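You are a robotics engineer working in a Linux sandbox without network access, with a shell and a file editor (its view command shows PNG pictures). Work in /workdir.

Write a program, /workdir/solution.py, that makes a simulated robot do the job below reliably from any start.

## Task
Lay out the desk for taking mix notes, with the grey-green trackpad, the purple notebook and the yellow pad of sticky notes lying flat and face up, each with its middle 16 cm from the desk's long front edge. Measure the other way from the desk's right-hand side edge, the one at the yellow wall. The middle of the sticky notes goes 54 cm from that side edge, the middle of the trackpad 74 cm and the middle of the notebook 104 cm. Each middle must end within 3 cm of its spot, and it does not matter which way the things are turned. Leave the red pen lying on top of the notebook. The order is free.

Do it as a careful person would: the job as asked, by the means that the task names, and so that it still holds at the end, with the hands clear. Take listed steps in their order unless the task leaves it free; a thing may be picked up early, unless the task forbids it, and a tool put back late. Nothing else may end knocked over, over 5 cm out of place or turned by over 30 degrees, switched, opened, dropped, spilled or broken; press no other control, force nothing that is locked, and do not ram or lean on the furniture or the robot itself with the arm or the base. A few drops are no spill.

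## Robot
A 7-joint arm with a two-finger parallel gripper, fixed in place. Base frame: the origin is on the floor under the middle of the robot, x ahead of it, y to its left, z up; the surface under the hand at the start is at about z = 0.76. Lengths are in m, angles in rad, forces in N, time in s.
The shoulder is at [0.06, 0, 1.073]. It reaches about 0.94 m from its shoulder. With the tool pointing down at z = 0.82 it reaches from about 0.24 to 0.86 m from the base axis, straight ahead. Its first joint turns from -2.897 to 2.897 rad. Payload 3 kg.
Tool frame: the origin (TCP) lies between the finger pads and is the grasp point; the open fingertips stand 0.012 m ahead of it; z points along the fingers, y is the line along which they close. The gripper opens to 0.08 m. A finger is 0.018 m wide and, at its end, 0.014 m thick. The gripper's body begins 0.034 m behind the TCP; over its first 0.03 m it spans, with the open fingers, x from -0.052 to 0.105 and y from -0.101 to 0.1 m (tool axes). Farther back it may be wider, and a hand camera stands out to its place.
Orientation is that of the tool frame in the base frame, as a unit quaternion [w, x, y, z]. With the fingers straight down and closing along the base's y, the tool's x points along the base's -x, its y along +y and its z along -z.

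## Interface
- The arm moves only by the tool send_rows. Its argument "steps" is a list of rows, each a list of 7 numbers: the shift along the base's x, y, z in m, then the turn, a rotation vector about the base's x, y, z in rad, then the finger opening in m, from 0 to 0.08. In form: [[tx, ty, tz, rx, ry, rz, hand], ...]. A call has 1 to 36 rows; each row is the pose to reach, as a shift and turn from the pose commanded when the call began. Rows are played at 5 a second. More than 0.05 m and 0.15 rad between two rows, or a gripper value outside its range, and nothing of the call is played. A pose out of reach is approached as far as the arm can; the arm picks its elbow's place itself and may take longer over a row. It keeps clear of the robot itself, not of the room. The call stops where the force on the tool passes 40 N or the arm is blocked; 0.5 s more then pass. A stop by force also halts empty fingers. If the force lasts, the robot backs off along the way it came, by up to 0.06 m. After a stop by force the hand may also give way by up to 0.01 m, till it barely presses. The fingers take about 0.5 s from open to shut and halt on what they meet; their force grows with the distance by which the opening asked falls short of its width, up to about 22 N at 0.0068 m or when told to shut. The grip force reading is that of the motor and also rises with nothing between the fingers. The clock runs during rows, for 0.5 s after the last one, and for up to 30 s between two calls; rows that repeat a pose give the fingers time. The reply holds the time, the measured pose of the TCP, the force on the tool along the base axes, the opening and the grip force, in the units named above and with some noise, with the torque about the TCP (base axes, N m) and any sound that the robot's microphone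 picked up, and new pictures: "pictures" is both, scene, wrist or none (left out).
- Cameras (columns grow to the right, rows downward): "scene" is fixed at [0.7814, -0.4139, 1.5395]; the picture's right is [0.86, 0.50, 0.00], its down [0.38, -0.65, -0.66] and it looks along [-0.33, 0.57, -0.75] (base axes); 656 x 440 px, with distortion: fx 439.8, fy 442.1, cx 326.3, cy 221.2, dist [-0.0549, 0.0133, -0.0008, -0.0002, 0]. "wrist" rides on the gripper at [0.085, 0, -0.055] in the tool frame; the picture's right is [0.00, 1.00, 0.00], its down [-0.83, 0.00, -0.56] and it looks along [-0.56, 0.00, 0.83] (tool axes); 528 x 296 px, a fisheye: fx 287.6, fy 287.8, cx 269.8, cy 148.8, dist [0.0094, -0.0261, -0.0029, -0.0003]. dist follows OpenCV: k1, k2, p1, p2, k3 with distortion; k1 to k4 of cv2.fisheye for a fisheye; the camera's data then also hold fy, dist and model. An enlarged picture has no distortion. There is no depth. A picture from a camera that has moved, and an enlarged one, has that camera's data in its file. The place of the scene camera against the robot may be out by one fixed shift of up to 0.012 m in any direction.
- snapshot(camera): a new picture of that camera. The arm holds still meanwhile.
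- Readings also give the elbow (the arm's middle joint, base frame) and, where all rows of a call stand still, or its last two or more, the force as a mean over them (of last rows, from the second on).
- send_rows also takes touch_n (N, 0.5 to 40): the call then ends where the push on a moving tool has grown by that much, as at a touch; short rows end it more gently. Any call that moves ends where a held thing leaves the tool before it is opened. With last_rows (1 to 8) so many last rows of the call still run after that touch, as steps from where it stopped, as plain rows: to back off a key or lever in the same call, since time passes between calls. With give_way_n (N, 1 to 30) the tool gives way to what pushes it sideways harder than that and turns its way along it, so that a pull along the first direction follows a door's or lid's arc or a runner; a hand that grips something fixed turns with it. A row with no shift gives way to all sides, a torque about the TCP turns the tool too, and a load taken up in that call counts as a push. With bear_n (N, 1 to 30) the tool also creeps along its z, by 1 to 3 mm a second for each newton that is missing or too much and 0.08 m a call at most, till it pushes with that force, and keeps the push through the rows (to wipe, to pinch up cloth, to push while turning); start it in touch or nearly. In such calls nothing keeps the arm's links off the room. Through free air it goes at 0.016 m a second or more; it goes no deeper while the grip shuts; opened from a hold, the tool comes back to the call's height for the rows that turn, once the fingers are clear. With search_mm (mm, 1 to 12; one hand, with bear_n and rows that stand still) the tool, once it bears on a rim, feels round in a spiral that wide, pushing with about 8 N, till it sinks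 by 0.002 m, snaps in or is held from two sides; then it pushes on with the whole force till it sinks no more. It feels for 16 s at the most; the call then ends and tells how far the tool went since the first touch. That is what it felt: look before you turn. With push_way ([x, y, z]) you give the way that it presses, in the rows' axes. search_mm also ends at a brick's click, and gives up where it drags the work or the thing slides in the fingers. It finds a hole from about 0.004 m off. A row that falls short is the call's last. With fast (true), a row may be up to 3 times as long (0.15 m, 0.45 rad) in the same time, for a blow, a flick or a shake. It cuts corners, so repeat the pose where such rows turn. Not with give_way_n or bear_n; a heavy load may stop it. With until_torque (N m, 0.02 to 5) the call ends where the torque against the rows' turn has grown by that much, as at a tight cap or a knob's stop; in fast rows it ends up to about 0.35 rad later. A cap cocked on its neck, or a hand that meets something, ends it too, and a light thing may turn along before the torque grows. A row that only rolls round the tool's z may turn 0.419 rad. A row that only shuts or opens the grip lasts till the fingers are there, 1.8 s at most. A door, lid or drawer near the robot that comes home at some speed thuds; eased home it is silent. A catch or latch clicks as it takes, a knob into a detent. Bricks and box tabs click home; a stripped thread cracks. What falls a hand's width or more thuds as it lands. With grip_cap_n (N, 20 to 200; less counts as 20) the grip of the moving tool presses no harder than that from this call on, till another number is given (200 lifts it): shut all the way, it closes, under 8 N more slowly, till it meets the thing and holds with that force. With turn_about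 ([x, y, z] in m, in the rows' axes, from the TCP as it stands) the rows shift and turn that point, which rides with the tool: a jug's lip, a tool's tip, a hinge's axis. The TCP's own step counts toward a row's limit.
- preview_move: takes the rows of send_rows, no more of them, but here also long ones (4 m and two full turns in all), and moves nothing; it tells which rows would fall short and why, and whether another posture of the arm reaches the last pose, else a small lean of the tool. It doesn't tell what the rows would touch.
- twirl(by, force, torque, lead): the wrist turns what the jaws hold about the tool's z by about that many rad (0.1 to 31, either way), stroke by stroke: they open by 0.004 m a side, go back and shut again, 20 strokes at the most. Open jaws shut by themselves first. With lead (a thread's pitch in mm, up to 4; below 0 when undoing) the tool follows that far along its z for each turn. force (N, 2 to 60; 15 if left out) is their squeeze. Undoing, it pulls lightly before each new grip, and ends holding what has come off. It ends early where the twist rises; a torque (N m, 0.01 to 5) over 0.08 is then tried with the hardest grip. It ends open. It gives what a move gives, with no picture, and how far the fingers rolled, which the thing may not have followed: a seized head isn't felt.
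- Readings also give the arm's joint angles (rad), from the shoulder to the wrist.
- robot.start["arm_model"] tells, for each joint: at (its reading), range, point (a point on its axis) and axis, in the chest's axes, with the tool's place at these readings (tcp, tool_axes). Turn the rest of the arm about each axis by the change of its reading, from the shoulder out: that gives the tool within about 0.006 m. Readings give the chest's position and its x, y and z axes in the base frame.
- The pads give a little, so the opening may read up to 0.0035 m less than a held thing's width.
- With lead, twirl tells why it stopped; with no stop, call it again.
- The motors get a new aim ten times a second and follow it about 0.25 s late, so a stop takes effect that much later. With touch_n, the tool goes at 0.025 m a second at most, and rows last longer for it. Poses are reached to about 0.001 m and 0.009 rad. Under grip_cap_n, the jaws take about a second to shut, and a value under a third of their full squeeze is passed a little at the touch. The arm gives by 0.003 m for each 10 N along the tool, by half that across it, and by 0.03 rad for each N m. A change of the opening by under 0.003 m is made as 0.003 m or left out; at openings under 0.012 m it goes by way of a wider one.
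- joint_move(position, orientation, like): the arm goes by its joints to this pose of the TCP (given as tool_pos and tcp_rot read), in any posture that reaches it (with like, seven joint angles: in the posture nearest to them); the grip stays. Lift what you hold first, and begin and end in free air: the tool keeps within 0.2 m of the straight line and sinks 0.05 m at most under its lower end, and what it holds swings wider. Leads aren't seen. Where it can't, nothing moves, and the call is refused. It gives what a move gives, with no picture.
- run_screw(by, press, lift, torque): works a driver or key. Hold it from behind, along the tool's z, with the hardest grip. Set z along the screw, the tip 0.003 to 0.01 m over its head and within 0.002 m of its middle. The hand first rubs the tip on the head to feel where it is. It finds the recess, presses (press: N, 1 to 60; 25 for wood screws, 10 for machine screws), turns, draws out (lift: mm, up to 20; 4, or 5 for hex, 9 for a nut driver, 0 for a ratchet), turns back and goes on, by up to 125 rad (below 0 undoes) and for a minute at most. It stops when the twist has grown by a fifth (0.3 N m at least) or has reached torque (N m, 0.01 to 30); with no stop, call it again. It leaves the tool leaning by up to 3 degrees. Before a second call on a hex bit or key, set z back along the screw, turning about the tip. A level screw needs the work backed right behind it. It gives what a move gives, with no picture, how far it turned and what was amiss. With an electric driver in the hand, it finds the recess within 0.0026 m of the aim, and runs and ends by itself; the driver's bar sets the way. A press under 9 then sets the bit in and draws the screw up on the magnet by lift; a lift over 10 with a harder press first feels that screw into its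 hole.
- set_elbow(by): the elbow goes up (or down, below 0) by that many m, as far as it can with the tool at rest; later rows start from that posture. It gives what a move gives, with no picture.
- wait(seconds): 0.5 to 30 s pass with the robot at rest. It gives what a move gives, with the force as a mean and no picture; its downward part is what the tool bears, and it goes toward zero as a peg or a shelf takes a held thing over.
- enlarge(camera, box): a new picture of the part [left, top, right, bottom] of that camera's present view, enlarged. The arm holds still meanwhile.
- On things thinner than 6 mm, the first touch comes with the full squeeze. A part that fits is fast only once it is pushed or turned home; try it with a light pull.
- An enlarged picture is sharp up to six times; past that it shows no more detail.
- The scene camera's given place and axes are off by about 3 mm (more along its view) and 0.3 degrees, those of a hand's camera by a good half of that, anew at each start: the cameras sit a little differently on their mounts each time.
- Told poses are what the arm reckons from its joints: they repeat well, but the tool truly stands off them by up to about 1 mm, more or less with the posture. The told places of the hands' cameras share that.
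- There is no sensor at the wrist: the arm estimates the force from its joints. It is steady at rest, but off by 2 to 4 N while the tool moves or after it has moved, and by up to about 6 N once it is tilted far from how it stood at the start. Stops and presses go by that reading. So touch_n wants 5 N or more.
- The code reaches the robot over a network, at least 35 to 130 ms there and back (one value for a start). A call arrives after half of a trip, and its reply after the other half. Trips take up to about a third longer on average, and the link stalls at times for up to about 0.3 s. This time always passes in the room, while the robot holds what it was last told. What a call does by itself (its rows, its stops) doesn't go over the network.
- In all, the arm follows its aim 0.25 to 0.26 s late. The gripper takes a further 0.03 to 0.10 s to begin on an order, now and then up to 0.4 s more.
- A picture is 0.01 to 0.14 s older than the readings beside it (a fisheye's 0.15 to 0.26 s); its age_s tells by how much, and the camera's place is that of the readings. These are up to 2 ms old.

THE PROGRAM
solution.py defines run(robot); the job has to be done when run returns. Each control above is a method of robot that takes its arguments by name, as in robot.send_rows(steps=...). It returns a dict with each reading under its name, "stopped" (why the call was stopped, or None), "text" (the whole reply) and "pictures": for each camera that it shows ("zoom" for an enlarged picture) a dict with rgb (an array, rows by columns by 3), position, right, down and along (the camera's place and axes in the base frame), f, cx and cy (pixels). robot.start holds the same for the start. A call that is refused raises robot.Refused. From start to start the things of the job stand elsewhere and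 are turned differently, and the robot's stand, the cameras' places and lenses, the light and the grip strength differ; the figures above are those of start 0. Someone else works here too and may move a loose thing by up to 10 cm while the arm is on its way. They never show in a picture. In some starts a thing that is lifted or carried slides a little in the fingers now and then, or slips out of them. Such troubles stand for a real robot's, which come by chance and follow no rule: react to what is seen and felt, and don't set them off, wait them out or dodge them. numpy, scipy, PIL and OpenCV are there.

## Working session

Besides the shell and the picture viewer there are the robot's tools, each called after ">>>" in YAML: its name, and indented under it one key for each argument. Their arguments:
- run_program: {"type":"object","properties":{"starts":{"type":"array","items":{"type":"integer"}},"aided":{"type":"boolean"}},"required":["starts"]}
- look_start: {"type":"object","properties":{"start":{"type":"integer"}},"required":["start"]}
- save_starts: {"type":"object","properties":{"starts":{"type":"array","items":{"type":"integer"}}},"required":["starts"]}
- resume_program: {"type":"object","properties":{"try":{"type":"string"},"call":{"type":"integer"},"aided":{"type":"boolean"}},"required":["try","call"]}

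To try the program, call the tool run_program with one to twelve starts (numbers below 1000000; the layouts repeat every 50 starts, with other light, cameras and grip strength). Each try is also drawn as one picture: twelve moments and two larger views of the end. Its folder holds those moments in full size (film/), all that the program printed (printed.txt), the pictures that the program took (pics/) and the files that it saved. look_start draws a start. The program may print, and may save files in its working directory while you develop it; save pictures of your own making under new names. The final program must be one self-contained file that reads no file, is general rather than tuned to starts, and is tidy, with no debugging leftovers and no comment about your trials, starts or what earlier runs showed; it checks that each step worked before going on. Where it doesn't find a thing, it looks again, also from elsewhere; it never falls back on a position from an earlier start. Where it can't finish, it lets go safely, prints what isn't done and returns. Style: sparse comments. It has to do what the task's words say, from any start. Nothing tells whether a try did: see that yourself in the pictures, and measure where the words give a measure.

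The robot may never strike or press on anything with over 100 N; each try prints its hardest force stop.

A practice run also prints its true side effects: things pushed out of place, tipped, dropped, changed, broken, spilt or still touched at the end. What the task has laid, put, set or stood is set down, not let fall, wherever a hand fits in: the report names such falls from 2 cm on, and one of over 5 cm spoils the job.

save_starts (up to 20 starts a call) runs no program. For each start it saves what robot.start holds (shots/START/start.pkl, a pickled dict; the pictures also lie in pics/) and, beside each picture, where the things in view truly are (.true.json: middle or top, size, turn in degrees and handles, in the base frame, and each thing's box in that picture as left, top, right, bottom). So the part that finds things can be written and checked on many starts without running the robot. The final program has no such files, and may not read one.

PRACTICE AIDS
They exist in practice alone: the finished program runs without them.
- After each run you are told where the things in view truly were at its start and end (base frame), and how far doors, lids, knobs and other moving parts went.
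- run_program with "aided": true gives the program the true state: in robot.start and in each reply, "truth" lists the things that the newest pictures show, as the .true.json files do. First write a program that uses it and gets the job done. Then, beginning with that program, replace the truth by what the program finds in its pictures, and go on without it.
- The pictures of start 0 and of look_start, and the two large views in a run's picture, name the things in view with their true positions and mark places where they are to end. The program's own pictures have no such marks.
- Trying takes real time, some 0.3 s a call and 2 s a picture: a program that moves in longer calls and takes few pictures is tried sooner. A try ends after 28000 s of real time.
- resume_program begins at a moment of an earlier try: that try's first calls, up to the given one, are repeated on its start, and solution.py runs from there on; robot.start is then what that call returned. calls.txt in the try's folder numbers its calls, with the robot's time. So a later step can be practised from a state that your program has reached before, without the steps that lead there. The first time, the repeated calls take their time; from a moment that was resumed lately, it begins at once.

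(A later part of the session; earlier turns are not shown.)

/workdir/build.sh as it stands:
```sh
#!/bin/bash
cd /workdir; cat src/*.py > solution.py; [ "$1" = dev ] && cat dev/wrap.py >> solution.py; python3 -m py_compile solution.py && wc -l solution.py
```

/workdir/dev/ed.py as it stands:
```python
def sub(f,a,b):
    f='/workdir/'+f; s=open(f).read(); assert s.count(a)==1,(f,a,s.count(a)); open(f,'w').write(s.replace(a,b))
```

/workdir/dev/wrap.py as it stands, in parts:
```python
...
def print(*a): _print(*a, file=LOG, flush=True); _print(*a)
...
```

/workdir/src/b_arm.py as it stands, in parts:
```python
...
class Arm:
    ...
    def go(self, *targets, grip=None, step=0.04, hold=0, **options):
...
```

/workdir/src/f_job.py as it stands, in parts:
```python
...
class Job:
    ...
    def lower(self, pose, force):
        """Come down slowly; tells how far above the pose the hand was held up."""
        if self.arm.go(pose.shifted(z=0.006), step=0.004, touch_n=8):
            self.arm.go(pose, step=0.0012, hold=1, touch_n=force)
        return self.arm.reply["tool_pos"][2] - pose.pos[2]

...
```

```bash
cd /workdir && ls runs/030_start179 && cat runs/030_start179/printed.txt && grep -n -i "stop" runs/030_start179/calls.txt | head; sed -n 1,70p runs/030_start179/calls.txt | cut -c1-220
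```

```text
calls.txt
film
film.png
pics
printed.txt
solution.py
Notebook: someone may have moved the notebook.
The desk is laid out.
1 2.5 s send_rows
2 2.6 s snapshot
3 5.0 s send_rows
4 5.0 s snapshot
5 7.4 s send_rows
6 7.5 s snapshot
7 10.7 s send_rows
8 10.8 s snapshot
9 12.4 s send_rows
10 12.5 s snapshot
11 16.3 s send_rows
12 16.4 s snapshot
13 23.9 s send_rows
14 23.9 s snapshot
15 26.8 s send_rows
16 26.8 s snapshot
17 29.3 s send_rows
18 29.4 s snapshot
19 33.2 s send_rows
20 33.2 s snapshot
21 34.6 s send_rows
22 34.6 s snapshot
23 36.6 s send_rows
24 38.4 s send_rows
25 38.4 s snapshot
26 40.1 s send_rows
27 40.2 s snapshot
28 44.8 s send_rows
29 44.9 s snapshot
30 50.0 s send_rows
31 50.1 s snapshot
32 51.5 s send_rows
33 51.5 s snapshot
34 53.1 s send_rows
35 55.1 s send_rows
36 55.1 s snapshot
37 56.9 s send_rows
38 63.9 s send_rows
39 65.9 s send_rows
40 68.4 s send_rows
41 68.5 s snapshot
42 70.9 s send_rows
43 70.9 s snapshot
44 74.8 s send_rows
45 74.8 s snapshot
46 76.2 s send_rows
47 76.3 s snapshot
48 77.9 s send_rows
49 79.8 s send_rows
50 79.9 s snapshot
51 81.3 s send_rows
52 82.6 s send_rows
53 86.6 s send_rows
54 86.7 s snapshot
55 87.9 s send_rows
56 89.8 s send_rows
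57 91.2 s send_rows
58 93.2 s send_rows
59 95.9 s send_rows
60 96.0 s snapshot
61 100.2 s send_rows
62 100.2 s snapshot
63 102.3 s send_rows
64 102.5 s snapshot
65 103.9 s send_rows
66 104.0 s snapshot
67 105.6 s send_rows
68 107.5 s send_rows
69 107.6 s snapshot
70 109.3 s send_rows
```

View /workdir/runs/030_start179/film.png

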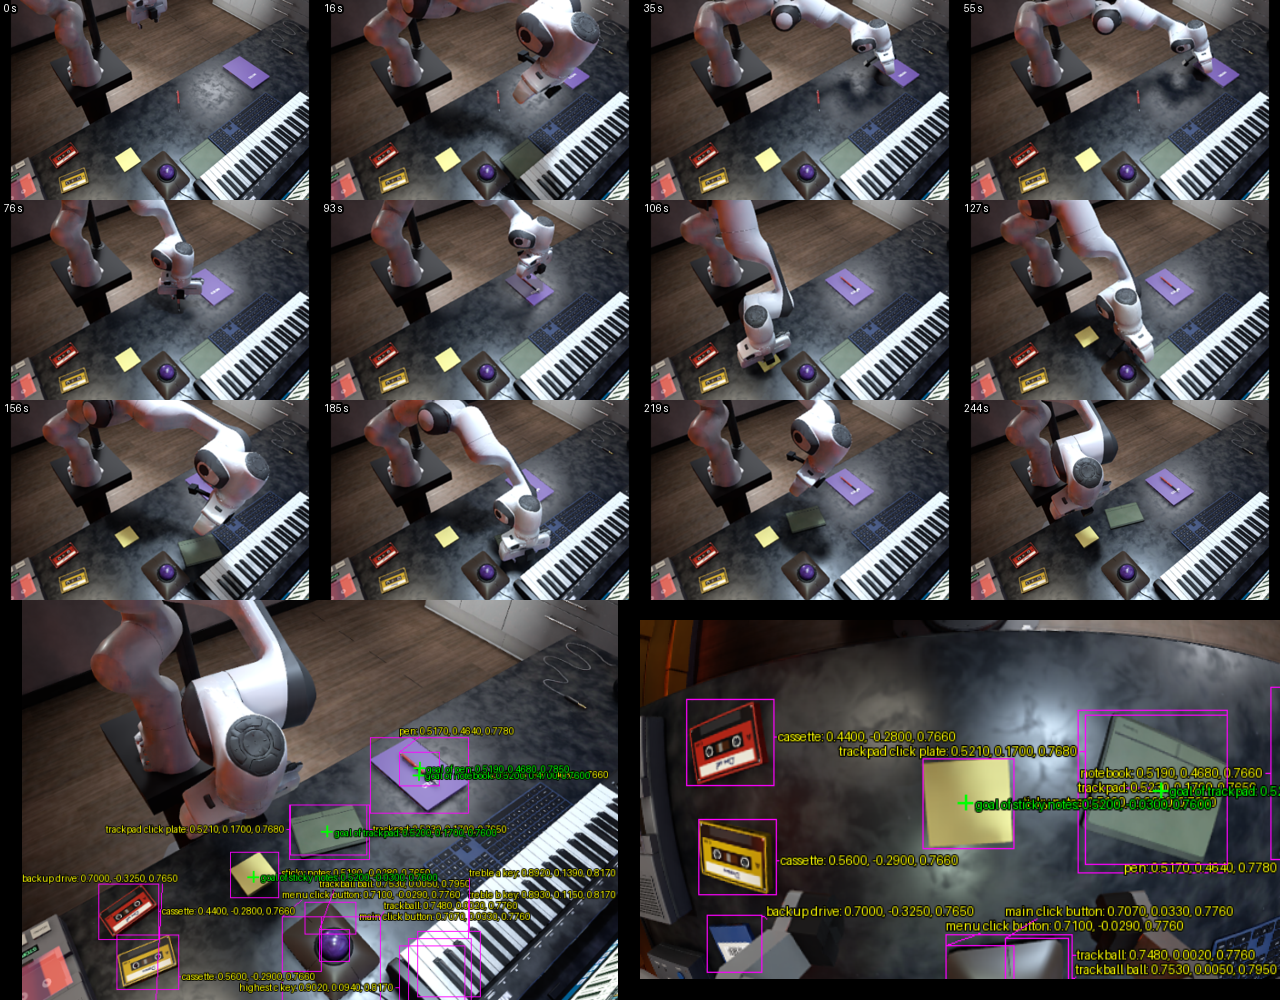

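```bash
cd /workdir && cp solution.py /tmp/clean_v1.py && ./build.sh dev && cat dev/wrap.py | head -80; cat dev/brief.py
```

```text
1164 solution.py

# ---- development logging
import pickle, time, traceback
np.set_printoptions(precision=3, suppress=True, linewidth=200)
LOG = open('log.txt', 'w'); VIEWS = []; T = {}; TAG = ['survey']
_print = print
def print(*a): _print(*a, file=LOG, flush=True); _print(*a)
def log(*a): _print(*a, file=LOG, flush=True)
def upd(r):
    for t in r.get('truth', []):
        if not t['name'].endswith('key') or t['name'] == 'keypad enter key': T[t['name']] = t

DEBUG = {}; _match_box = match_box
def match_box(views, name, *a):
    r = _match_box(views, name, *a); DEBUG[name] = r[0]; return r
def photo(self):
    r = self.robot.snapshot(camera='wrist'); upd(r)
    VIEWS.append(dict(tag=TAG[0], pic=r['pictures']['wrist'], pos=self.pose.pos, yaw=self.pose.yaw, lean=self.pose.lean, grip=self.grip, truth=dict(T)))
    return View(r['pictures']['wrist'], self.pose, self.grip)
Arm.photo = photo
_play = Arm.play
def play(self, poses, grip, **o):
    ok = _play(self, poses, grip, **o); r = self.reply
    if not ok or r.get('heard') or 'heard' in r['text']:
        log('   !!', TAG[0], 't', r['clock'], 'z', round(r['tool_pos'][2] - 0.7725, 4), r['stopped'], r.get('heard', ''), r['wrist_force'], [v for k, v in r.items() if k.startswith('out of')])
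    elif o.get('touch_n') == 18 and len(poses) > 3 and abs(poses[0].pos[2] - poses[-1].pos[2]) < 1e-5: log('   pushed', r['wrist_force'], ((r['tool_pos'] - poses[-1].pos) * 1000).round(1))
    return ok
Arm.play = play
_spot = Job.spot
def spot(self, name, views, near=None):
    ok = _spot(self, name, views, near); d = self.layout.desk
    if not ok: log(f'  spot {name} v{len(VIEWS)-1} FAILED {DEBUG[name]:.2f}'); return ok
    b = self.layout.things[name]; e = ''
    if name in T:
        per = {'pen': 360, 'sticky notes': 90}.get(name, 180)
        e = 'err %s %.0f' % (((b.centre - T[name]['centre'][:2]) @ np.array([d.along, d.back]).T * 1000).round(), wrap(np.degrees(b.angle) - T[name]['yaw'] - 90 * (name == 'notebook'), per))
    log(f'  spot {name} v{len(VIEWS)-1} {d.measure(b.centre)} {np.degrees(wrap(b.angle-heading(d.along),np.pi)):.0f} s{DEBUG[name]:.2f}', e)
    return ok
Job.spot = spot
_look = Job.look
def look(self, name): TAG[0] = name; return _look(self, name)
Job.look = look
_attempt = Job.attempt
def attempt(self, name, move, make):
    TAG[0] = 'hover ' + name; P = move.poses; d = self.layout.desk
    log(f'{make.__name__} {name} t{self.arm.reply["clock"]:.0f} {d.measure(P[0].pos[:2])}-{len(P)}->{d.measure(P[-1].pos[:2])} g{move.grip} lean{length(P[0].lean):.2f} yaw{wrap(P[0].yaw-heading(d.back)):.2f}')
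    return _attempt(self, name, move, make)
Job.attempt = attempt
_confirm = Job.confirm
def confirm(self, name):
    try: _confirm(self, name)
    except Moved as m: log('MOVED?', m.name, f'v{len(VIEWS)-1} z{self.arm.pose.pos[2]-0.7725:.3f} true shift', length(self.layout.things[m.name].centre - T[m.name]['centre'][:2]) if m.name in T else ''); raise
Job.confirm = confirm
_lower = Job.lower
def lower(self, pose, force):
    h = _lower(self, pose, force); log(f'   lower {h*1000:.1f} F{self.arm.reply["wrist_force"]} w{self.arm.reply["grip_width"]}'); return h
Job.lower = lower
_drag = Job.drag
def drag(self, name, move):
    _drag(self, name, move); log(f'   dragged F{self.arm.reply["wrist_force"]} off{((self.arm.reply["tool_pos"]-move.poses[-1].pos)*1000).round(1)}')
Job.drag = drag
_withdraw = Job.withdraw
def withdraw(self):
    p = self.arm.pose.pos[:2]; _withdraw(self)
    if length(self.arm.pose.pos[:2] - p) > 0.0015 or abs(self.arm.pose.pos[2] - 0.8525) > 0.0015: log('   resync', ((self.arm.pose.pos - [*p, 0.8525]) * 1000).round(1))
Job.withdraw = withdraw
_survey = Job.survey
def survey(self):
    _survey(self); d = self.layout.desk; e = ''
    if 'desk front' in T:
        t = T['desk front']; eu = -unit(np.radians(t['yaw'])); ev = -left_of(eu); o = np.array(t['top'][:2]) - 0.99 * eu - 0.16 * ev
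        e = [((d.point(u, 0.16) - o - u * eu - 0.16 * ev) @ np.array([eu, ev]).T * 1000).round() for u in (0.54, 1.04)]
    log('desk', d.corner, d.back, 'err', e, 'synth', round(d.measure(self.layout.synth.centre)[1] - 0.2, 4), 'views', len(VIEWS))
Job.survey = survey
_run = run
def run(robot):
    upd(robot.start)
    try: _run(robot)
    except Exception: log(traceback.format_exc()); raise
    finally: pickle.dump(dict(views=VIEWS), open('data.pkl', 'wb'))
import sys,glob,re,os,pickle
import numpy as np
sys.path.insert(0,'/workdir/dev')
from common import *
n=sys.argv[1] if len(sys.argv)>1 else sorted(os.listdir('/workdir/runs'))[-1][:3]
for d in sorted(glob.glob(f'/workdir/runs/{n}_*'),key=lambda d:int(d.split('start')[1])):
    L=open(d+'/log.txt').read().split('\n'); moves=[]; odd=[]; low={}; kb=[]
    for l in L:
        w=l.split()
        if not w: continue
        if w[0] in('drag','push','pry','carry'): moves.append(w[0][:2]+':'+w[1][:2]); t=l
        elif w[0]=='spot':
            if 'FAILED' in l: odd.append(l.strip()); continue
            sc=float(re.search(r' s(\d\.\d+)',l)[1]); low[w[1][:2]]=min(low.get(w[1][:2],9),sc)
            if w[1]=='keyboard': kb.append(re.search(r'\[(.*?)\] (\S+)',l).groups())
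            m=re.search(r'err \[(.*?)\] (\S+)',l)
            if m and (max(abs(float(x)) for x in m[1].split())>8 or abs(float(m[2]))>6): odd.append(l.strip())
        elif w[0] in('lower','dragged','resync','pushed'): pass
        elif w[0]=='desk':
            if max([abs(float(x)) for x in re.findall(r'-?\d+\.',l.split('err')[1].split('synth')[0])]+[0])>5 or int(w[-1])>6: odd.append(l)
        else: odd.append(l.strip()[:150])
    print('==',d.split('/')[-1],' '.join(moves),low,'kb',kb[:1],kb[-1:])
    for o in odd[:14]: print('     ',o)
```

>>> run_program:
  starts: [179]
  aided: true

```text
start 179: the program ran to its end; ended at 227 s after 135 calls; force stops 0; side effects: none; picture: runs/031_start179/film.png
truly, at the start (base frame, m): trackpad middle [0.788, 0.165, 0.765], turned -90.0 degrees; desk front top [0.52, 0.42, 0.76], turned -90.0 degrees; notebook middle [0.563, 0.706, 0.766], turned -90.0 degrees; pen middle [0.497, 0.276, 0.765], turned -37.0 degrees; sticky notes middle [0.61, -0.08, 0.765], turned -90.0 degrees
truly, at the end (base frame, m): trackpad middle [0.521, 0.168, 0.765], turned -111.0 degrees; desk front top [0.52, 0.42, 0.76], turned -90.0 degrees; notebook middle [0.52, 0.471, 0.766], turned -90.0 degrees; pen middle [0.518, 0.467, 0.778], turned 0.0 degrees; sticky notes middle [0.518, -0.028, 0.765], turned -90.0 degrees; menu click button middle [0.71, -0.029, 0.776], slid to -0.0 (shut 0.0, open 0.001); main click button middle [0.707, 0.033, 0.776], slid to -0.0 (shut 0.0, open 0.001); trackpad click plate middle [0.52, 0.169, 0.768], slid to -0.0 (shut 0.0, open 0.001); trackball ball middle [0.753, 0.005, 0.795], turned -90.0 degrees; trackball middle [0.748, 0.002, 0.776], turned -88.0 degrees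; cassette middle [0.56, -0.29, 0.766], turned -102.0 degrees; cassette middle [0.44, -0.28, 0.766], turned -83.0 degrees; backup drive middle [0.7, -0.325, 0.765], turned -82.0 degrees; treble b key middle [0.893, 0.115, 0.817], turned to -0.0 degrees (shut 0.0, open 3.0); highest c key middle [0.902, 0.094, 0.817], turned to -0.0 degrees (shut 0.0, open 3.0); treble a key middle [0.892, 0.139, 0.817], turned to -0.0 degrees (shut 0.0, open 3.0)
truly, parts that move: tape rewind key slides from 0 (shut) to 3 (open) mm: -0 at the start, -0 to -0 on the way, -0 at the end; cassette lid turns from 0 (shut) to 100 (open) degrees: 0.3 at the start, 0.3 to 0.3 on the way, 0.3 at the end; tape play key slides from 0 (shut) to 3 (open) mm: -0 at the start, -0 to -0 on the way, -0 at the end; copy button slides from 0 (shut) to 2 (open) mm: -0 at the start, -0 to -0 on the way, -0 at the end; tape eject key turns from 0 (shut) to 12 (open) degrees: -0 at the start, -0 to -0 on the way, -0 at the end; tape stop key slides from 0 (shut) to 3 (open) mm: -0 at the start, -0 to -0 on the way, -0 at the end; treble e key turns from 0 (shut) to 3 (open) degrees: -0 at the start, -0 to -0 on the way, -0 at the end; treble d key turns from 0 (shut) to 3 (open) degrees: -0 at the start, -0 to -0 on the way, -0 at the end
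The desk is laid out.
```

```bash
cd /workdir && cat > solution.py <<'E'
def run(robot):
    r = robot.start
    print(r["clock"], r["stopped"], r["tool_pos"], r["wrist_force"])
E
sed -n 70,146p runs/030_start179/calls.txt | awk '{printf "%s:%s%s ", $1,$2,substr($4,1,2)}'; echo; cat runs/031_start179/log.txt | cut -c1-170 | grep -v spot
```

```text
70:109.3se 71:112.3se 72:114.5se 73:116.2se 74:116.3sn 75:120.1se 76:120.1sn 77:125.1se 78:125.2sn 79:126.6se 80:126.7sn 81:128.4se 82:130.4se 83:131.4se 84:139.1se 85:146.9se 86:148.8se 87:150.2se 88:152.4se 89:155.9se 90:156.0sn 91:158.4se 92:158.5sn 93:161.1se 94:161.2sn 95:162.6se 96:162.6sn 97:164.4se 98:165.8se 99:166.8se 100:169.6se 101:170.9se 102:173.1se 103:175.6se 104:175.7sn 105:178.9se 106:179.0sn 107:180.3se 108:180.4sn 109:182.2se 110:184.1se 111:185.1se 112:192.7se 113:194.0se 114:196.2se 115:199.2se 116:199.2sn 117:202.4se 118:202.5sn 119:203.9se 120:203.9sn 121:205.7se 122:207.7se 123:208.6se 124:212.4se 125:213.7se 126:215.9se 127:218.7se 128:218.7sn 129:221.7se 130:221.8sn 131:223.1se 132:223.2sn 133:225.0se 134:226.9se 135:227.9se 136:229.8se 137:231.2se 138:233.4se 139:235.9se 140:236.0sn 141:239.0se 142:239.1sn 143:240.4se 144:240.5sn 145:244.2se 146:244.3sn 
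desk [ 0.362 -0.571] [1.    0.001] err [array([-1.,  1.]), array([-1.,  1.])] synth 0.482 views 6
drag notebook t29 [1.268 0.2  ]-2->[1.032 0.156] g0.06 lean0.44 yaw0.95
   lower 4.8 F[-4.5, -3.2, 6.5] w0.0598
   dragged F[-2.7, 6.2, 19.0] off[1.7 4.8 4.6]
   resync [ 0.2 -0.2 -7.1]
carry pen t52 [0.846 0.139]-5->[1.039 0.16 ] g0.036 lean0.00 yaw-0.66
   lower 0.2 F[-2.4, 0.3, -2.2] w0.0355
   lower 0.3 F[-1.8, 0.4, 1.0] w0.0087
drag sticky notes t81 [0.49  0.249]-2->[0.542 0.157] g0.02 lean0.00 yaw-0.15
   lower 2.7 F[-4.9, 1.1, 7.1] w0.0196
   dragged F[2.8, -4.4, 12.9] off[ 3.  -1.6  2.7]
   resync [-0.5 -0.1 -2.2]
pry trackpad t100 [0.65  0.338]-5->[0.677 0.323] g0.0 lean0.21 yaw1.57
   lower 1.8 F[-2.7, 1.1, 2.4] w0.0
   pushed [-0.3, -4.2, 0.3] [ 0.7 -0.   0.7]
   pushed [-2.0, -2.7, 1.4] [ 0.2 -0.1 -0.1]
   pushed [-1.4, -4.0, -0.4] [-0.   0.4  0. ]
push trackpad t139 [0.721 0.46 ]-3->[0.738 0.418] g0.0 lean0.35 yaw0.00
   lower 3.1 F[-3.1, -0.5, 5.0] w0.0
   pushed [1.8, -3.0, 1.8] [ 1.6 -0.3  1.8]
push trackpad t158 [0.738 0.424]-3->[0.748 0.259] g0.06 lean0.20 yaw-0.35
   lower 2.7 F[-2.7, 0.2, 2.7] w0.0602
   pushed [1.1, -0.8, 1.6] [1.  0.  0.5]
push trackpad t181 [0.885 0.241]-3->[0.823 0.195] g0.06 lean0.12 yaw1.20
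   lower 2.3 F[-2.7, -1.1, 3.6] w0.06
   pushed [0.6, 1.4, -0.3] [ 0.1 -0.9  0.1]
push trackpad t201 [0.702 0.251]-3->[0.715 0.224] g0.06 lean0.12 yaw-0.38
   lower 2.4 F[-3.8, 0.0, 5.6] w0.06
   pushed [-1.7, 0.1, -0.3] [0.4 0.3 0. ]
The desk is laid out.
```

>>> resume_program:
  try: "030_start179"
  call: 24

```text
start 179: the program ran to its end; ended at 38 s after 0 calls; force stops 0; side effects: none; picture: runs/032_start179/film.png
truly, at the start (base frame, m): trackpad middle [0.788, 0.165, 0.765], turned -90.0 degrees; desk front top [0.52, 0.42, 0.76], turned -90.0 degrees; notebook middle [0.563, 0.706, 0.766], turned -90.0 degrees; pen middle [0.497, 0.276, 0.765], turned -37.0 degrees; sticky notes middle [0.61, -0.08, 0.765], turned -90.0 degrees
truly, at the end (base frame, m): trackpad middle [0.788, 0.165, 0.765], turned -90.0 degrees; desk front top [0.52, 0.42, 0.76], turned -90.0 degrees; notebook middle [0.587, 0.763, 0.766], turned -90.0 degrees; pen middle [0.497, 0.276, 0.765], turned -37.0 degrees; sticky notes middle [0.61, -0.08, 0.765], turned -90.0 degrees; fn key middle [0.733, 0.624, 0.767], slid to -0.0 (shut 0.0, open 0.001); control key middle [0.733, 0.649, 0.767], slid to -0.0 (shut 0.0, open 0.001); alt key middle [0.733, 0.601, 0.767], slid to -0.0 (shut 0.0, open 0.001); shift key middle [0.751, 0.643, 0.767], slid to -0.0 (shut 0.0, open 0.001); letter z key middle [0.751, 0.613, 0.767], slid to -0.0 (shut 0.0, open 0.001); letter x key middle [0.752, 0.595, 0.767], slid to -0.0 (shut 0.0, open 0.001); letter c key middle [0.752, 0.577, 0.767], slid to -0.0 (shut 0.0, open 0.001); space bar middle [0.735, 0.526, 0.767], slid to -0.0 (shut 0.0, open 0.001); letter v key middle [0.752, 0.559, 0.767], slid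 to -0.0 (shut 0.0, open 0.001); caps key middle [0.769, 0.647, 0.768], slid to -0.0 (shut 0.0, open 0.001); letter a key middle [0.77, 0.622, 0.768], slid to -0.0 (shut 0.0, open 0.001)
truly, parts that move: tape rewind key slides from 0 (shut) to 3 (open) mm: -0 at the start, -0 to -0 on the way, -0 at the end; cassette lid turns from 0 (shut) to 100 (open) degrees: 0.3 at the start, 0.3 to 0.3 on the way, 0.3 at the end; tape play key slides from 0 (shut) to 3 (open) mm: -0 at the start, -0 to -0 on the way, -0 at the end; tape eject key turns from 0 (shut) to 12 (open) degrees: -0 at the start, -0 to -0 on the way, -0 at the end; tape stop key slides from 0 (shut) to 3 (open) mm: -0 at the start, -0 to -0 on the way, -0 at the end; treble e key turns from 0 (shut) to 3 (open) degrees: -0 at the start, -0 to -0 on the way, -0 at the end; treble d key turns from 0 (shut) to 3 (open) degrees: -0 at the start, -0 to -0 on the way, -0 at the end; treble f key turns from 0 (shut) to 3 (open) degrees: -0 at the start, -0 to -0 on the way, -0 at the end
38.4 None [0.5142, 0.6321, 0.9737] [-0.9, -0.2, -0.3]
```

>>> resume_program:
  try: "030_start179"
  call: 38

```text
start 179: the program ran to its end; ended at 64 s after 0 calls; force stops 0; side effects: notebook is still touched; picture: runs/033_start179/film.png
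truly, at the start (base frame, m): trackpad middle [0.788, 0.165, 0.765], turned -90.0 degrees; desk front top [0.52, 0.42, 0.76], turned -90.0 degrees; notebook middle [0.563, 0.706, 0.766], turned -90.0 degrees; pen middle [0.497, 0.276, 0.765], turned -37.0 degrees; sticky notes middle [0.61, -0.08, 0.765], turned -90.0 degrees
truly, at the end (base frame, m): trackpad middle [0.788, 0.165, 0.765], turned -90.0 degrees; desk front top [0.52, 0.42, 0.76], turned -90.0 degrees; notebook middle [0.52, 0.472, 0.766], turned -90.0 degrees; pen middle [0.497, 0.276, 0.765], turned -37.0 degrees; sticky notes middle [0.61, -0.08, 0.765], turned -90.0 degrees; menu key middle [0.736, 0.429, 0.767], slid to -0.0 (shut 0.0, open 0.001); second alt key middle [0.736, 0.451, 0.767], slid to -0.0 (shut 0.0, open 0.001); second control key middle [0.736, 0.404, 0.767], slid to -0.0 (shut 0.0, open 0.001); left arrow key middle [0.737, 0.376, 0.767], slid to -0.0 (shut 0.0, open 0.001); down arrow key middle [0.737, 0.358, 0.767], slid to -0.0 (shut 0.0, open 0.001); right arrow key middle [0.737, 0.34, 0.767], slid to -0.0 (shut 0.0, open 0.001); space bar middle [0.735, 0.526, 0.767], slid to -0.0 (shut 0.0, open 0.001); second shift key middle [0.754, 0.415, 0.767], slid to -0.0 (shut 0.0, open 0.001); slash key middle [0.754, 0.449, 0.767], slid to -0.0 (shut 0.0, open 0.001); full-stop key middle [0.754, 0.468, 0.767], slid to -0.0 (shut 0.0, open 0.001); comma key middle [0.753, 0.486, 0.767], slid to -0.0 (shut 0.0, open 0.001)
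truly, parts that move: fn key slides from 0 (shut) to 1 (open) mm: -0 at the start, -0 to -0 on the way, -0 at the end; control key slides from 0 (shut) to 1 (open) mm: -0 at the start, -0 to -0 on the way, -0 at the end; alt key slides from 0 (shut) to 1 (open) mm: -0 at the start, -0 to -0 on the way, -0 at the end; shift key slides from 0 (shut) to 1 (open) mm: -0 at the start, -0 to -0 on the way, -0 at the end; letter z key slides from 0 (shut) to 1 (open) mm: -0 at the start, -0 to -0 on the way, -0 at the end; letter x key slides from 0 (shut) to 1 (open) mm: -0 at the start, -0 to -0 on the way, -0 at the end; letter c key slides from 0 (shut) to 1 (open) mm: -0 at the start, -0 to -0 on the way, -0 at the end; space bar slides from 0 (shut) to 1 (open) mm: -0 at the start, -0 to -0 on the way, -0 at the end
63.9 None [0.4691, 0.4252, 0.7879] [0.0, 5.8, 16.4]
```

```bash
cd /workdir && cat runs/033_start179/calls.txt | tail -3; cat > solution.py <<'E'
def run(robot):
    r = robot.start
    print(r["text"][:900])
E
```

```text
36 55.1 s snapshot
37 56.9 s send_rows
38 63.9 s send_rows
```

>>> resume_program:
  try: "030_start179"
  call: 35

```text
start 179: the program ran to its end; ended at 55 s after 0 calls; force stops 0; side effects: notebook is still touched; picture: runs/034_start179/film.png
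truly, at the start (base frame, m): trackpad middle [0.788, 0.165, 0.765], turned -90.0 degrees; desk front top [0.52, 0.42, 0.76], turned -90.0 degrees; notebook middle [0.563, 0.706, 0.766], turned -90.0 degrees; pen middle [0.497, 0.276, 0.765], turned -37.0 degrees; sticky notes middle [0.61, -0.08, 0.765], turned -90.0 degrees
truly, at the end (base frame, m): trackpad middle [0.788, 0.165, 0.765], turned -90.0 degrees; desk front top [0.52, 0.42, 0.76], turned -90.0 degrees; notebook middle [0.587, 0.763, 0.766], turned -90.0 degrees; pen middle [0.497, 0.276, 0.765], turned -37.0 degrees; sticky notes middle [0.61, -0.08, 0.765], turned -90.0 degrees; control key middle [0.733, 0.649, 0.767], slid to -0.0 (shut 0.0, open 0.001); fn key middle [0.733, 0.624, 0.767], slid to -0.0 (shut 0.0, open 0.001); shift key middle [0.751, 0.643, 0.767], slid to -0.0 (shut 0.0, open 0.001); alt key middle [0.733, 0.601, 0.767], slid to -0.0 (shut 0.0, open 0.001); letter z key middle [0.751, 0.613, 0.767], slid to -0.0 (shut 0.0, open 0.001); caps key middle [0.769, 0.647, 0.768], slid to -0.0 (shut 0.0, open 0.001); letter x key middle [0.752, 0.595, 0.767], slid to -0.0 (shut 0.0, open 0.001); letter a key middle [0.77, 0.622, 0.768], slid to -0.0 (shut 0.0, open 0.001); letter c key middle [0.752, 0.577, 0.767], slid to -0.0 (shut 0.0, open 0.001); letter s key middle [0.77, 0.604, 0.768], slid to -0.0 (shut 0.0, open 0.001); tab key middle [0.787, 0.65, 0.769], slid to -0.0 (shut 0.0, open 0.001)
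truly, parts that move: fn key slides from 0 (shut) to 1 (open) mm: -0 at the start, -0 to -0 on the way, -0 at the end; control key slides from 0 (shut) to 1 (open) mm: -0 at the start, -0 to -0 on the way, -0 at the end; alt key slides from 0 (shut) to 1 (open) mm: -0 at the start, -0 to -0 on the way, -0 at the end; shift key slides from 0 (shut) to 1 (open) mm: -0 at the start, -0 to -0 on the way, -0 at the end; letter z key slides from 0 (shut) to 1 (open) mm: -0 at the start, -0 to -0 on the way, -0 at the end; letter x key slides from 0 (shut) to 1 (open) mm: -0 at the start, -0 to -0 on the way, -0 at the end; letter c key slides from 0 (shut) to 1 (open) mm: -0 at the start, -0 to -0 on the way, -0 at the end; space bar slides from 0 (shut) to 1 (open) mm: -0 at the start, -0 to -0 on the way, -0 at the end
clock: 55.1
tool_pos: [0.5364, 0.717, 0.788]
tcp_rot: [0.194, -0.461, 0.86, 0.104]
wrist_force: [-4.8, -2.2, 6.1]
ft_torque: [-0.09, -0.08, -0.13]
grip_width: 0.06
finger_force: 0.1
joint angles: [1.1, 1.311, -0.218, 0.846, 0.314, 0.564, -0.126]
elbow: [0.2241, 0.2821, 1.0762]
joints allow a turn about the tool's z of: [2.269, -3.84]
chest position: [-0.0001, 0.0, 1.0731]
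chest axes: [[1.0, 0.0, 0.0002], [0.0, 1.0, 0.0002], [-0.0002, -0.0002, 1.0]]
```

>>> resume_program:
  try: "030_start179"
  call: 86

```text
start 179: the program ran to its end; ended at 149 s after 0 calls; force stops 0; side effects: trackpad is still touched; picture: runs/035_start179/film.png
truly, at the start (base frame, m): trackpad middle [0.788, 0.165, 0.765], turned -90.0 degrees; desk front top [0.52, 0.42, 0.76], turned -90.0 degrees; notebook middle [0.563, 0.706, 0.766], turned -90.0 degrees; pen middle [0.497, 0.276, 0.765], turned -37.0 degrees; sticky notes middle [0.61, -0.08, 0.765], turned -90.0 degrees
truly, at the end (base frame, m): trackpad middle [0.751, 0.181, 0.765], turned -112.0 degrees; desk front top [0.52, 0.42, 0.76], turned -90.0 degrees; notebook middle [0.519, 0.468, 0.766], turned -90.0 degrees; pen middle [0.517, 0.464, 0.778], turned 0.0 degrees; sticky notes middle [0.519, -0.028, 0.765], turned -90.0 degrees; main click button middle [0.707, 0.033, 0.776], slid to -0.0 (shut 0.0, open 0.001); trackpad click plate middle [0.749, 0.182, 0.769], slid to -0.0 (shut 0.0, open 0.001); trackball ball middle [0.753, 0.005, 0.795], turned -90.0 degrees; trackball middle [0.748, 0.002, 0.776], turned -88.0 degrees; menu click button middle [0.71, -0.029, 0.776], slid to -0.0 (shut 0.0, open 0.001); keypad enter key middle [0.732, 0.291, 0.767], slid to -0.0 (shut 0.0, open 0.001); keypad tab key middle [0.75, 0.29, 0.767], slid to -0.0 (shut 0.0, open 0.001); keypad equals key middle [0.769, 0.29, 0.768], slid to -0.0 (shut 0.0, open 0.001); keypad full-stop key middle [0.733, 0.309, 0.767], slid to -0.0 (shut 0.0, open 0.001); keypad plus key middle [0.787, 0.289, 0.769], slid to -0.0 (shut 0.0, open 0.001); treble b key middle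 [0.893, 0.115, 0.817], turned to -0.0 degrees (shut 0.0, open 3.0)
truly, parts that move: menu key slides from 0 (shut) to 1 (open) mm: -0 at the start, -0 to -0 on the way, -0 at the end; second alt key slides from 0 (shut) to 1 (open) mm: -0 at the start, -0 to -0 on the way, -0 at the end; second control key slides from 0 (shut) to 1 (open) mm: -0 at the start, -0 to -0 on the way, -0 at the end; left arrow key slides from 0 (shut) to 1 (open) mm: -0 at the start, -0 to -0 on the way, -0 at the end; down arrow key slides from 0 (shut) to 1 (open) mm: -0 at the start, -0 to -0 on the way, -0 at the end; right arrow key slides from 0 (shut) to 1 (open) mm: -0 at the start, -0 to -0 on the way, -0 at the end; space bar slides from 0 (shut) to 1 (open) mm: -0 at the start, -0 to -0 on the way, -0 at the end; second shift key slides from 0 (shut) to 1 (open) mm: -0 at the start, -0 to -0 on the way, -0 at the end
clock: 148.8
tool_pos: [0.685, 0.1068, 0.7757]
tcp_rot: [0.072, -0.703, 0.704, -0.073]
wrist_force: [-0.8, -1.5, -2.3]
ft_torque: [-0.08, -0.03, -0.01]
grip_width: 0.0
finger_force: 32.2
joint angles: [0.265, 0.677, -0.087, 2.007, 0.045, 0.257, -1.408]
elbow: [0.3151, 0.0621, 1.2682]
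joints allow a turn about the tool's z of: [4.189, -2.967]
chest position: [-0.0, 0.0002, 1.0731]
chest axes: [[1.0, 0.0, 0.0], [0.0, 1.0, 0.0], [0.0, 0.0, 1.0]]
```

>>> resume_program:
  try: "030_start179"
  call: 98

```text
start 179: the program ran to its end; ended at 166 s after 0 calls; force stops 1, the hardest at 40 N; side effects: none; picture: runs/036_start179/film.png
truly, at the start (base frame, m): trackpad middle [0.788, 0.165, 0.765], turned -90.0 degrees; desk front top [0.52, 0.42, 0.76], turned -90.0 degrees; notebook middle [0.563, 0.706, 0.766], turned -90.0 degrees; pen middle [0.497, 0.276, 0.765], turned -37.0 degrees; sticky notes middle [0.61, -0.08, 0.765], turned -90.0 degrees
truly, at the end (base frame, m): trackpad middle [0.751, 0.181, 0.765], turned -112.0 degrees; notebook middle [0.519, 0.468, 0.766], turned -90.0 degrees; pen middle [0.517, 0.464, 0.778], turned 0.0 degrees; sticky notes middle [0.519, -0.028, 0.765], turned -90.0 degrees; trackpad click plate middle [0.749, 0.182, 0.768], slid to -0.0 (shut 0.0, open 0.001); treble g key middle [0.892, 0.163, 0.817], turned to -0.0 degrees (shut 0.0, open 3.0); treble a key middle [0.892, 0.139, 0.817], turned to -0.0 degrees (shut 0.0, open 3.0); treble f key middle [0.892, 0.188, 0.817], turned to -0.0 degrees (shut 0.0, open 3.0); treble b key middle [0.893, 0.115, 0.817], turned to -0.0 degrees (shut 0.0, open 3.0); treble e key middle [0.893, 0.207, 0.817], turned to -0.0 degrees (shut 0.0, open 3.0); highest c key middle [0.902, 0.094, 0.817], turned to -0.0 degrees (shut 0.0, open 3.0); treble d key middle [0.893, 0.232, 0.817], turned to -0.0 degrees (shut 0.0, open 3.0); treble g sharp key middle [0.933, 0.152, 0.82], turned to -0.0 degrees (shut 0.0, open 3.0);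 treble f sharp key middle [0.933, 0.178, 0.82], turned to -0.0 degrees (shut 0.0, open 3.0); treble a sharp key middle [0.933, 0.126, 0.82], turned to -0.0 degrees (shut 0.0, open 3.0); treble c key middle [0.892, 0.257, 0.817], turned to -0.0 degrees (shut 0.0, open 3.0)
truly, parts that move: main click button slides from 0 (shut) to 1 (open) mm: -0 at the start, -0 to -0 on the way, -0 at the end; trackpad click plate slides from 0 (shut) to 1 (open) mm: -0 at the start, -0 to -0 on the way, -0 at the end; menu click button slides from 0 (shut) to 1 (open) mm: -0 at the start, -0 to -0 on the way, -0 at the end; keypad enter key slides from 0 (shut) to 1 (open) mm: -0 at the start, -0 to -0 on the way, -0 at the end; keypad tab key slides from 0 (shut) to 1 (open) mm: -0 at the start, -0 to -0 on the way, -0 at the end; keypad equals key slides from 0 (shut) to 1 (open) mm: -0 at the start, -0 to -0 on the way, -0 at the end; keypad full-stop key slides from 0 (shut) to 1 (open) mm: -0 at the start, -0 to -0 on the way, -0 at the end; keypad plus key slides from 0 (shut) to 1 (open) mm: -0 at the start, -0 to -0 on the way, -0 at the end
clock: 165.8
tool_pos: [0.8215, 0.1512, 0.7747]
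tcp_rot: [0.173, -0.002, 0.985, -0.001]
wrist_force: [-1.6, -1.3, 1.7]
ft_torque: [0.09, 0.17, 0.14]
grip_width: 0.0
finger_force: 0.2
joint angles: [0.445, 1.028, -0.288, 1.419, 0.347, 0.401, 0.031]
elbow: [0.3511, 0.1131, 1.1692]
joints allow a turn about the tool's z of: [2.269, -4.363]
chest position: [-0.0001, 0.0002, 1.0731]
chest axes: [[1.0, 0.0, 0.0001], [0.0, 1.0, 0.0], [-0.0001, 0.0, 1.0]]
stops so far: 1, the hardest at 40 N
stopped in row 5: the force on the tool passed its limit at 40 N (the readings are from after the stop); the commanded pose is now the measured one
```

View /workdir/runs/036_start179/film.png

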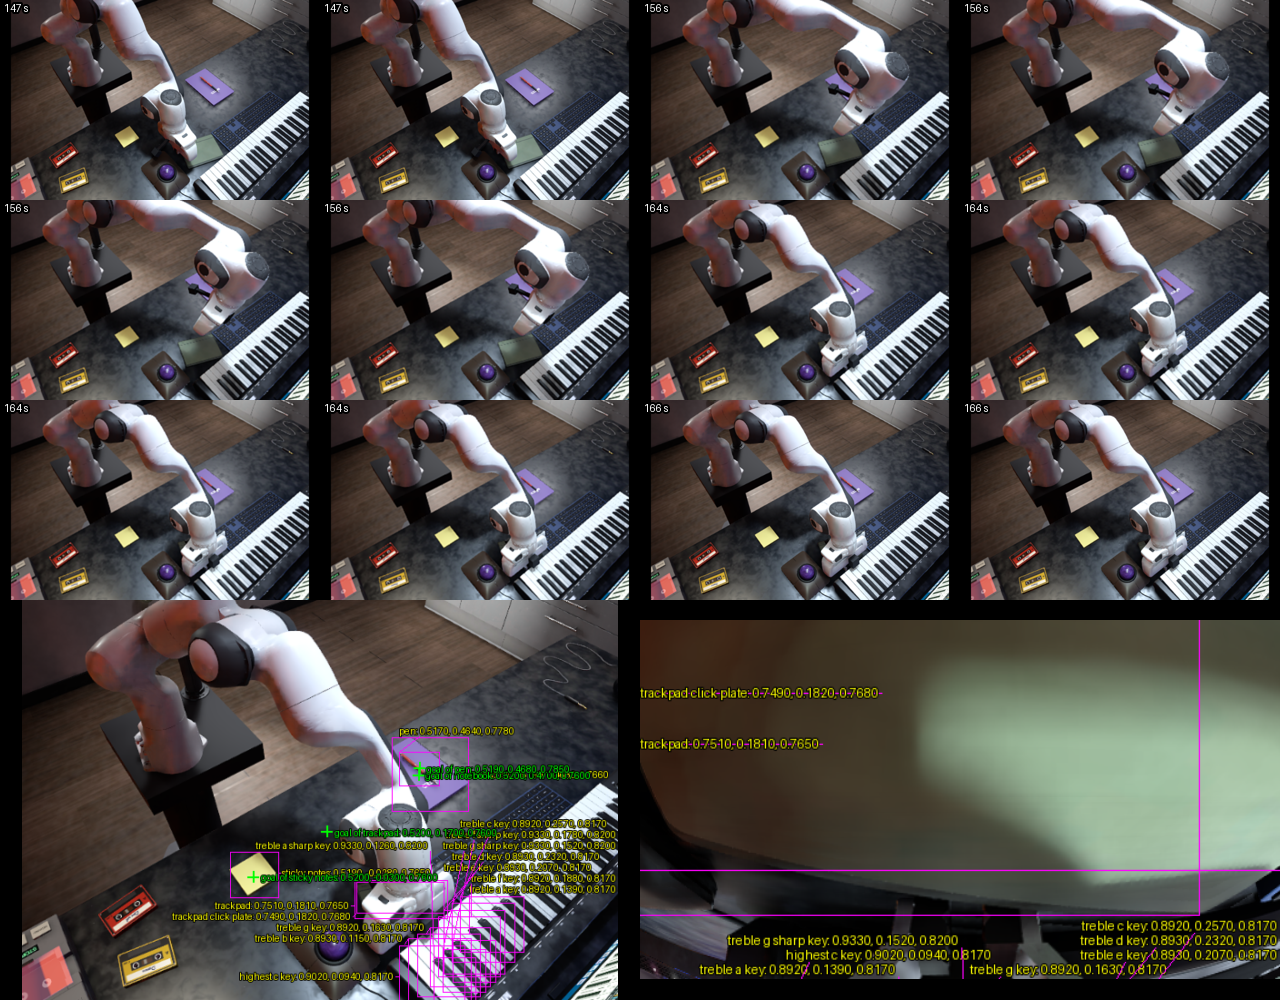

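```bash
cd /workdir && grep -h "!!" runs/0[12]*/log.txt runs/031*/log.txt | cut -c1-200 | tail -40; grep -h -A1 "^push trackpad.*g0.0 " runs/02*/log.txt | grep -v "^--" | paste - - | cut -c1-170 | awk '{print}' | tail -50
```

```text
   !! hover notebook t 79.2 z 0.0129 stopped in row 2: the force on the tool passed its limit at 40 N (the readings are from after the stop); the commanded pose is now the measured one  [0.3, 0.6, 0.7
   !! hover trackpad t 191.1 z 0.0013 stopped in row 2: the force on the tool passed its limit at 40 N (the readings are from after the stop); the commanded pose is now the measured one  [0.0, -1.6, 1
   !! hover trackpad t 189.8 z 0.0014 stopped in row 2: the force on the tool passed its limit at 40 N (the readings are from after the stop); the commanded pose is now the measured one  [0.8, -0.4, 0
   !! hover trackpad t 190.3 z 0.0018 stopped in row 6: the force on the tool changed by as much as was asked; the commanded pose now lies on the row's line, as far along as the tool got  [-1.2, -1.1,
   !! hover trackpad t 152.0 z 0.008 stopped in row 7: the force on the tool changed by as much as was asked; the commanded pose now lies on the row's line, as far along as the tool got  [-0.3, -2.3, 
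   !! hover trackpad t 225.1 z 0.0019 stopped in row 6: the force on the tool changed by as much as was asked; the commanded pose now lies on the row's line, as far along as the tool got  [0.0, -1.7, 
   !! hover notebook t 95.0 z 0.0198 stopped in row 5: the force on the tool changed by as much as was asked; the commanded pose now lies on the row's line, as far along as the tool got  [0.5, 1.1, -0
   !! hover trackpad t 244.4 z 0.0023 stopped in row 8: the force on the tool changed by as much as was asked; the commanded pose now lies on the row's line, as far along as the tool got  [1.0, 1.4, 0
   !! hover trackpad t 152.2 z 0.0018 stopped in row 17: the force on the tool changed by as much as was asked; the commanded pose now lies on the row's line, as far along as the tool got  [2.6, -0.2,
   !! hover trackpad t 167.2 z 0.0025 stopped in row 5: the force on the tool changed by as much as was asked; the commanded pose now lies on the row's line, as far along as the tool got  [-0.3, 0.4, 
   !! hover trackpad t 190.6 z 0.0015 stopped in row 11: the force on the tool changed by as much as was asked; the commanded pose now lies on the row's line, as far along as the tool got  [0.5, 0.1, 
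   !! hover trackpad t 200.5 z 0.0021 stopped in row 6: the force on the tool passed its limit at 40 N (the readings are from after the stop); the commanded pose is now the measured one  [1.9, -0.7, 0
   !! hover trackpad t 205.0 z 0.0029 stopped in row 15: the force on the tool changed by as much as was asked; the commanded pose now lies on the row's line, as far along as the tool got  [1.6, 0.6, 
push trackpad t136 [0.721 0.456]-3->[0.738 0.413] g0.0 lean0.35 yaw0.00	   lower 4.0 F[-5.2, 0.7, 8.9] w0.0
push trackpad t148 [0.721 0.459]-3->[0.739 0.417] g0.0 lean0.35 yaw0.00	   lower 3.5 F[-0.8, -0.3, 7.3] w0.0
push trackpad t152 [0.709 0.463]-3->[0.726 0.42 ] g0.0 lean0.35 yaw0.00	   lower 3.9 F[-1.0, -0.2, 5.7] w0.0
push trackpad t153 [0.708 0.466]-3->[0.726 0.423] g0.0 lean0.35 yaw0.00	   lower 3.2 F[-1.7, 0.5, 4.7] w0.0
push trackpad t169 [0.714 0.46 ]-3->[0.732 0.417] g0.0 lean0.35 yaw0.00	   lower 2.4 F[-1.9, -0.3, 7.2] w0.0
push trackpad t182 [0.724 0.46 ]-3->[0.742 0.417] g0.0 lean0.35 yaw0.00	   lower 3.9 F[-3.6, -1.6, 6.7] w0.0
push trackpad t197 [0.725 0.459]-3->[0.742 0.417] g0.0 lean0.35 yaw0.00	   lower 4.0 F[-3.6, -3.5, 5.5] w0.0
push trackpad t137 [0.72  0.462]-3->[0.737 0.42 ] g0.0 lean0.35 yaw0.00	   lower 3.2 F[-2.9, -1.2, 7.7] w0.0
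push trackpad t131 [0.718 0.459]-3->[0.736 0.416] g0.0 lean0.35 yaw0.00	   lower 3.3 F[-1.6, -0.2, 6.4] w0.0
push trackpad t149 [0.716 0.461]-3->[0.734 0.418] g0.0 lean0.35 yaw-0.00	   lower 3.6 F[-1.7, 0.1, 8.2] w0.0
push trackpad t145 [0.717 0.461]-3->[0.736 0.418] g0.0 lean0.35 yaw0.00	   lower 3.1 F[-2.1, 1.2, 5.4] w0.0
push trackpad t128 [0.726 0.459]-3->[0.743 0.416] g0.0 lean0.35 yaw0.00	   lower 3.1 F[-3.4, 0.4, 6.8] w0.0
push trackpad t155 [0.719 0.46 ]-3->[0.736 0.418] g0.0 lean0.35 yaw0.00	   lower 2.3 F[-0.9, 0.8, 3.0] w0.0
push trackpad t162 [0.715 0.457]-3->[0.733 0.415] g0.0 lean0.35 yaw0.00	   lower 3.0 F[-2.9, -0.4, 7.2] w0.0
push trackpad t161 [0.721 0.461]-3->[0.739 0.418] g0.0 lean0.35 yaw0.00	   lower 3.8 F[-1.9, -0.2, 8.5] w0.0
push trackpad t188 [0.715 0.463]-3->[0.731 0.42 ] g0.0 lean0.35 yaw0.00	   lower 3.3 F[-6.0, -2.6, 6.3] w0.0
push trackpad t181 [0.711 0.46 ]-3->[0.729 0.418] g0.0 lean0.35 yaw0.00	   lower 3.1 F[-1.2, -1.8, 6.7] w0.0
push trackpad t243 [0.716 0.459]-3->[0.734 0.416] g0.0 lean0.35 yaw0.00	   lower 3.2 F[0.1, 0.8, 6.9] w0.0
push trackpad t216 [0.711 0.46 ]-3->[0.728 0.418] g0.0 lean0.35 yaw0.00	   lower 1.8 F[-1.2, 0.4, 2.8] w0.0
push trackpad t260 [0.722 0.459]-3->[0.74  0.417] g0.0 lean0.35 yaw0.00	   lower 3.2 F[-2.6, 1.2, 7.8] w0.0
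push trackpad t189 [0.716 0.462]-3->[0.733 0.42 ] g0.0 lean0.35 yaw0.00	   lower 3.0 F[-0.5, -0.7, 7.0] w0.0
push trackpad t206 [0.708 0.459]-3->[0.726 0.417] g0.0 lean0.35 yaw0.00	   lower 1.8 F[-2.8, -1.1, 6.1] w0.0
```

```bash
cd /workdir/dev && python - <<'E'
from ed import sub
sub('src/f_job.py','self.arm.go(pose, step=0.0012, hold=1, touch_n=force)','self.arm.go(pose, step=0.0006, hold=1, touch_n=force)')
E
cd .. && ./build.sh dev
```

```text
1164 solution.py
```

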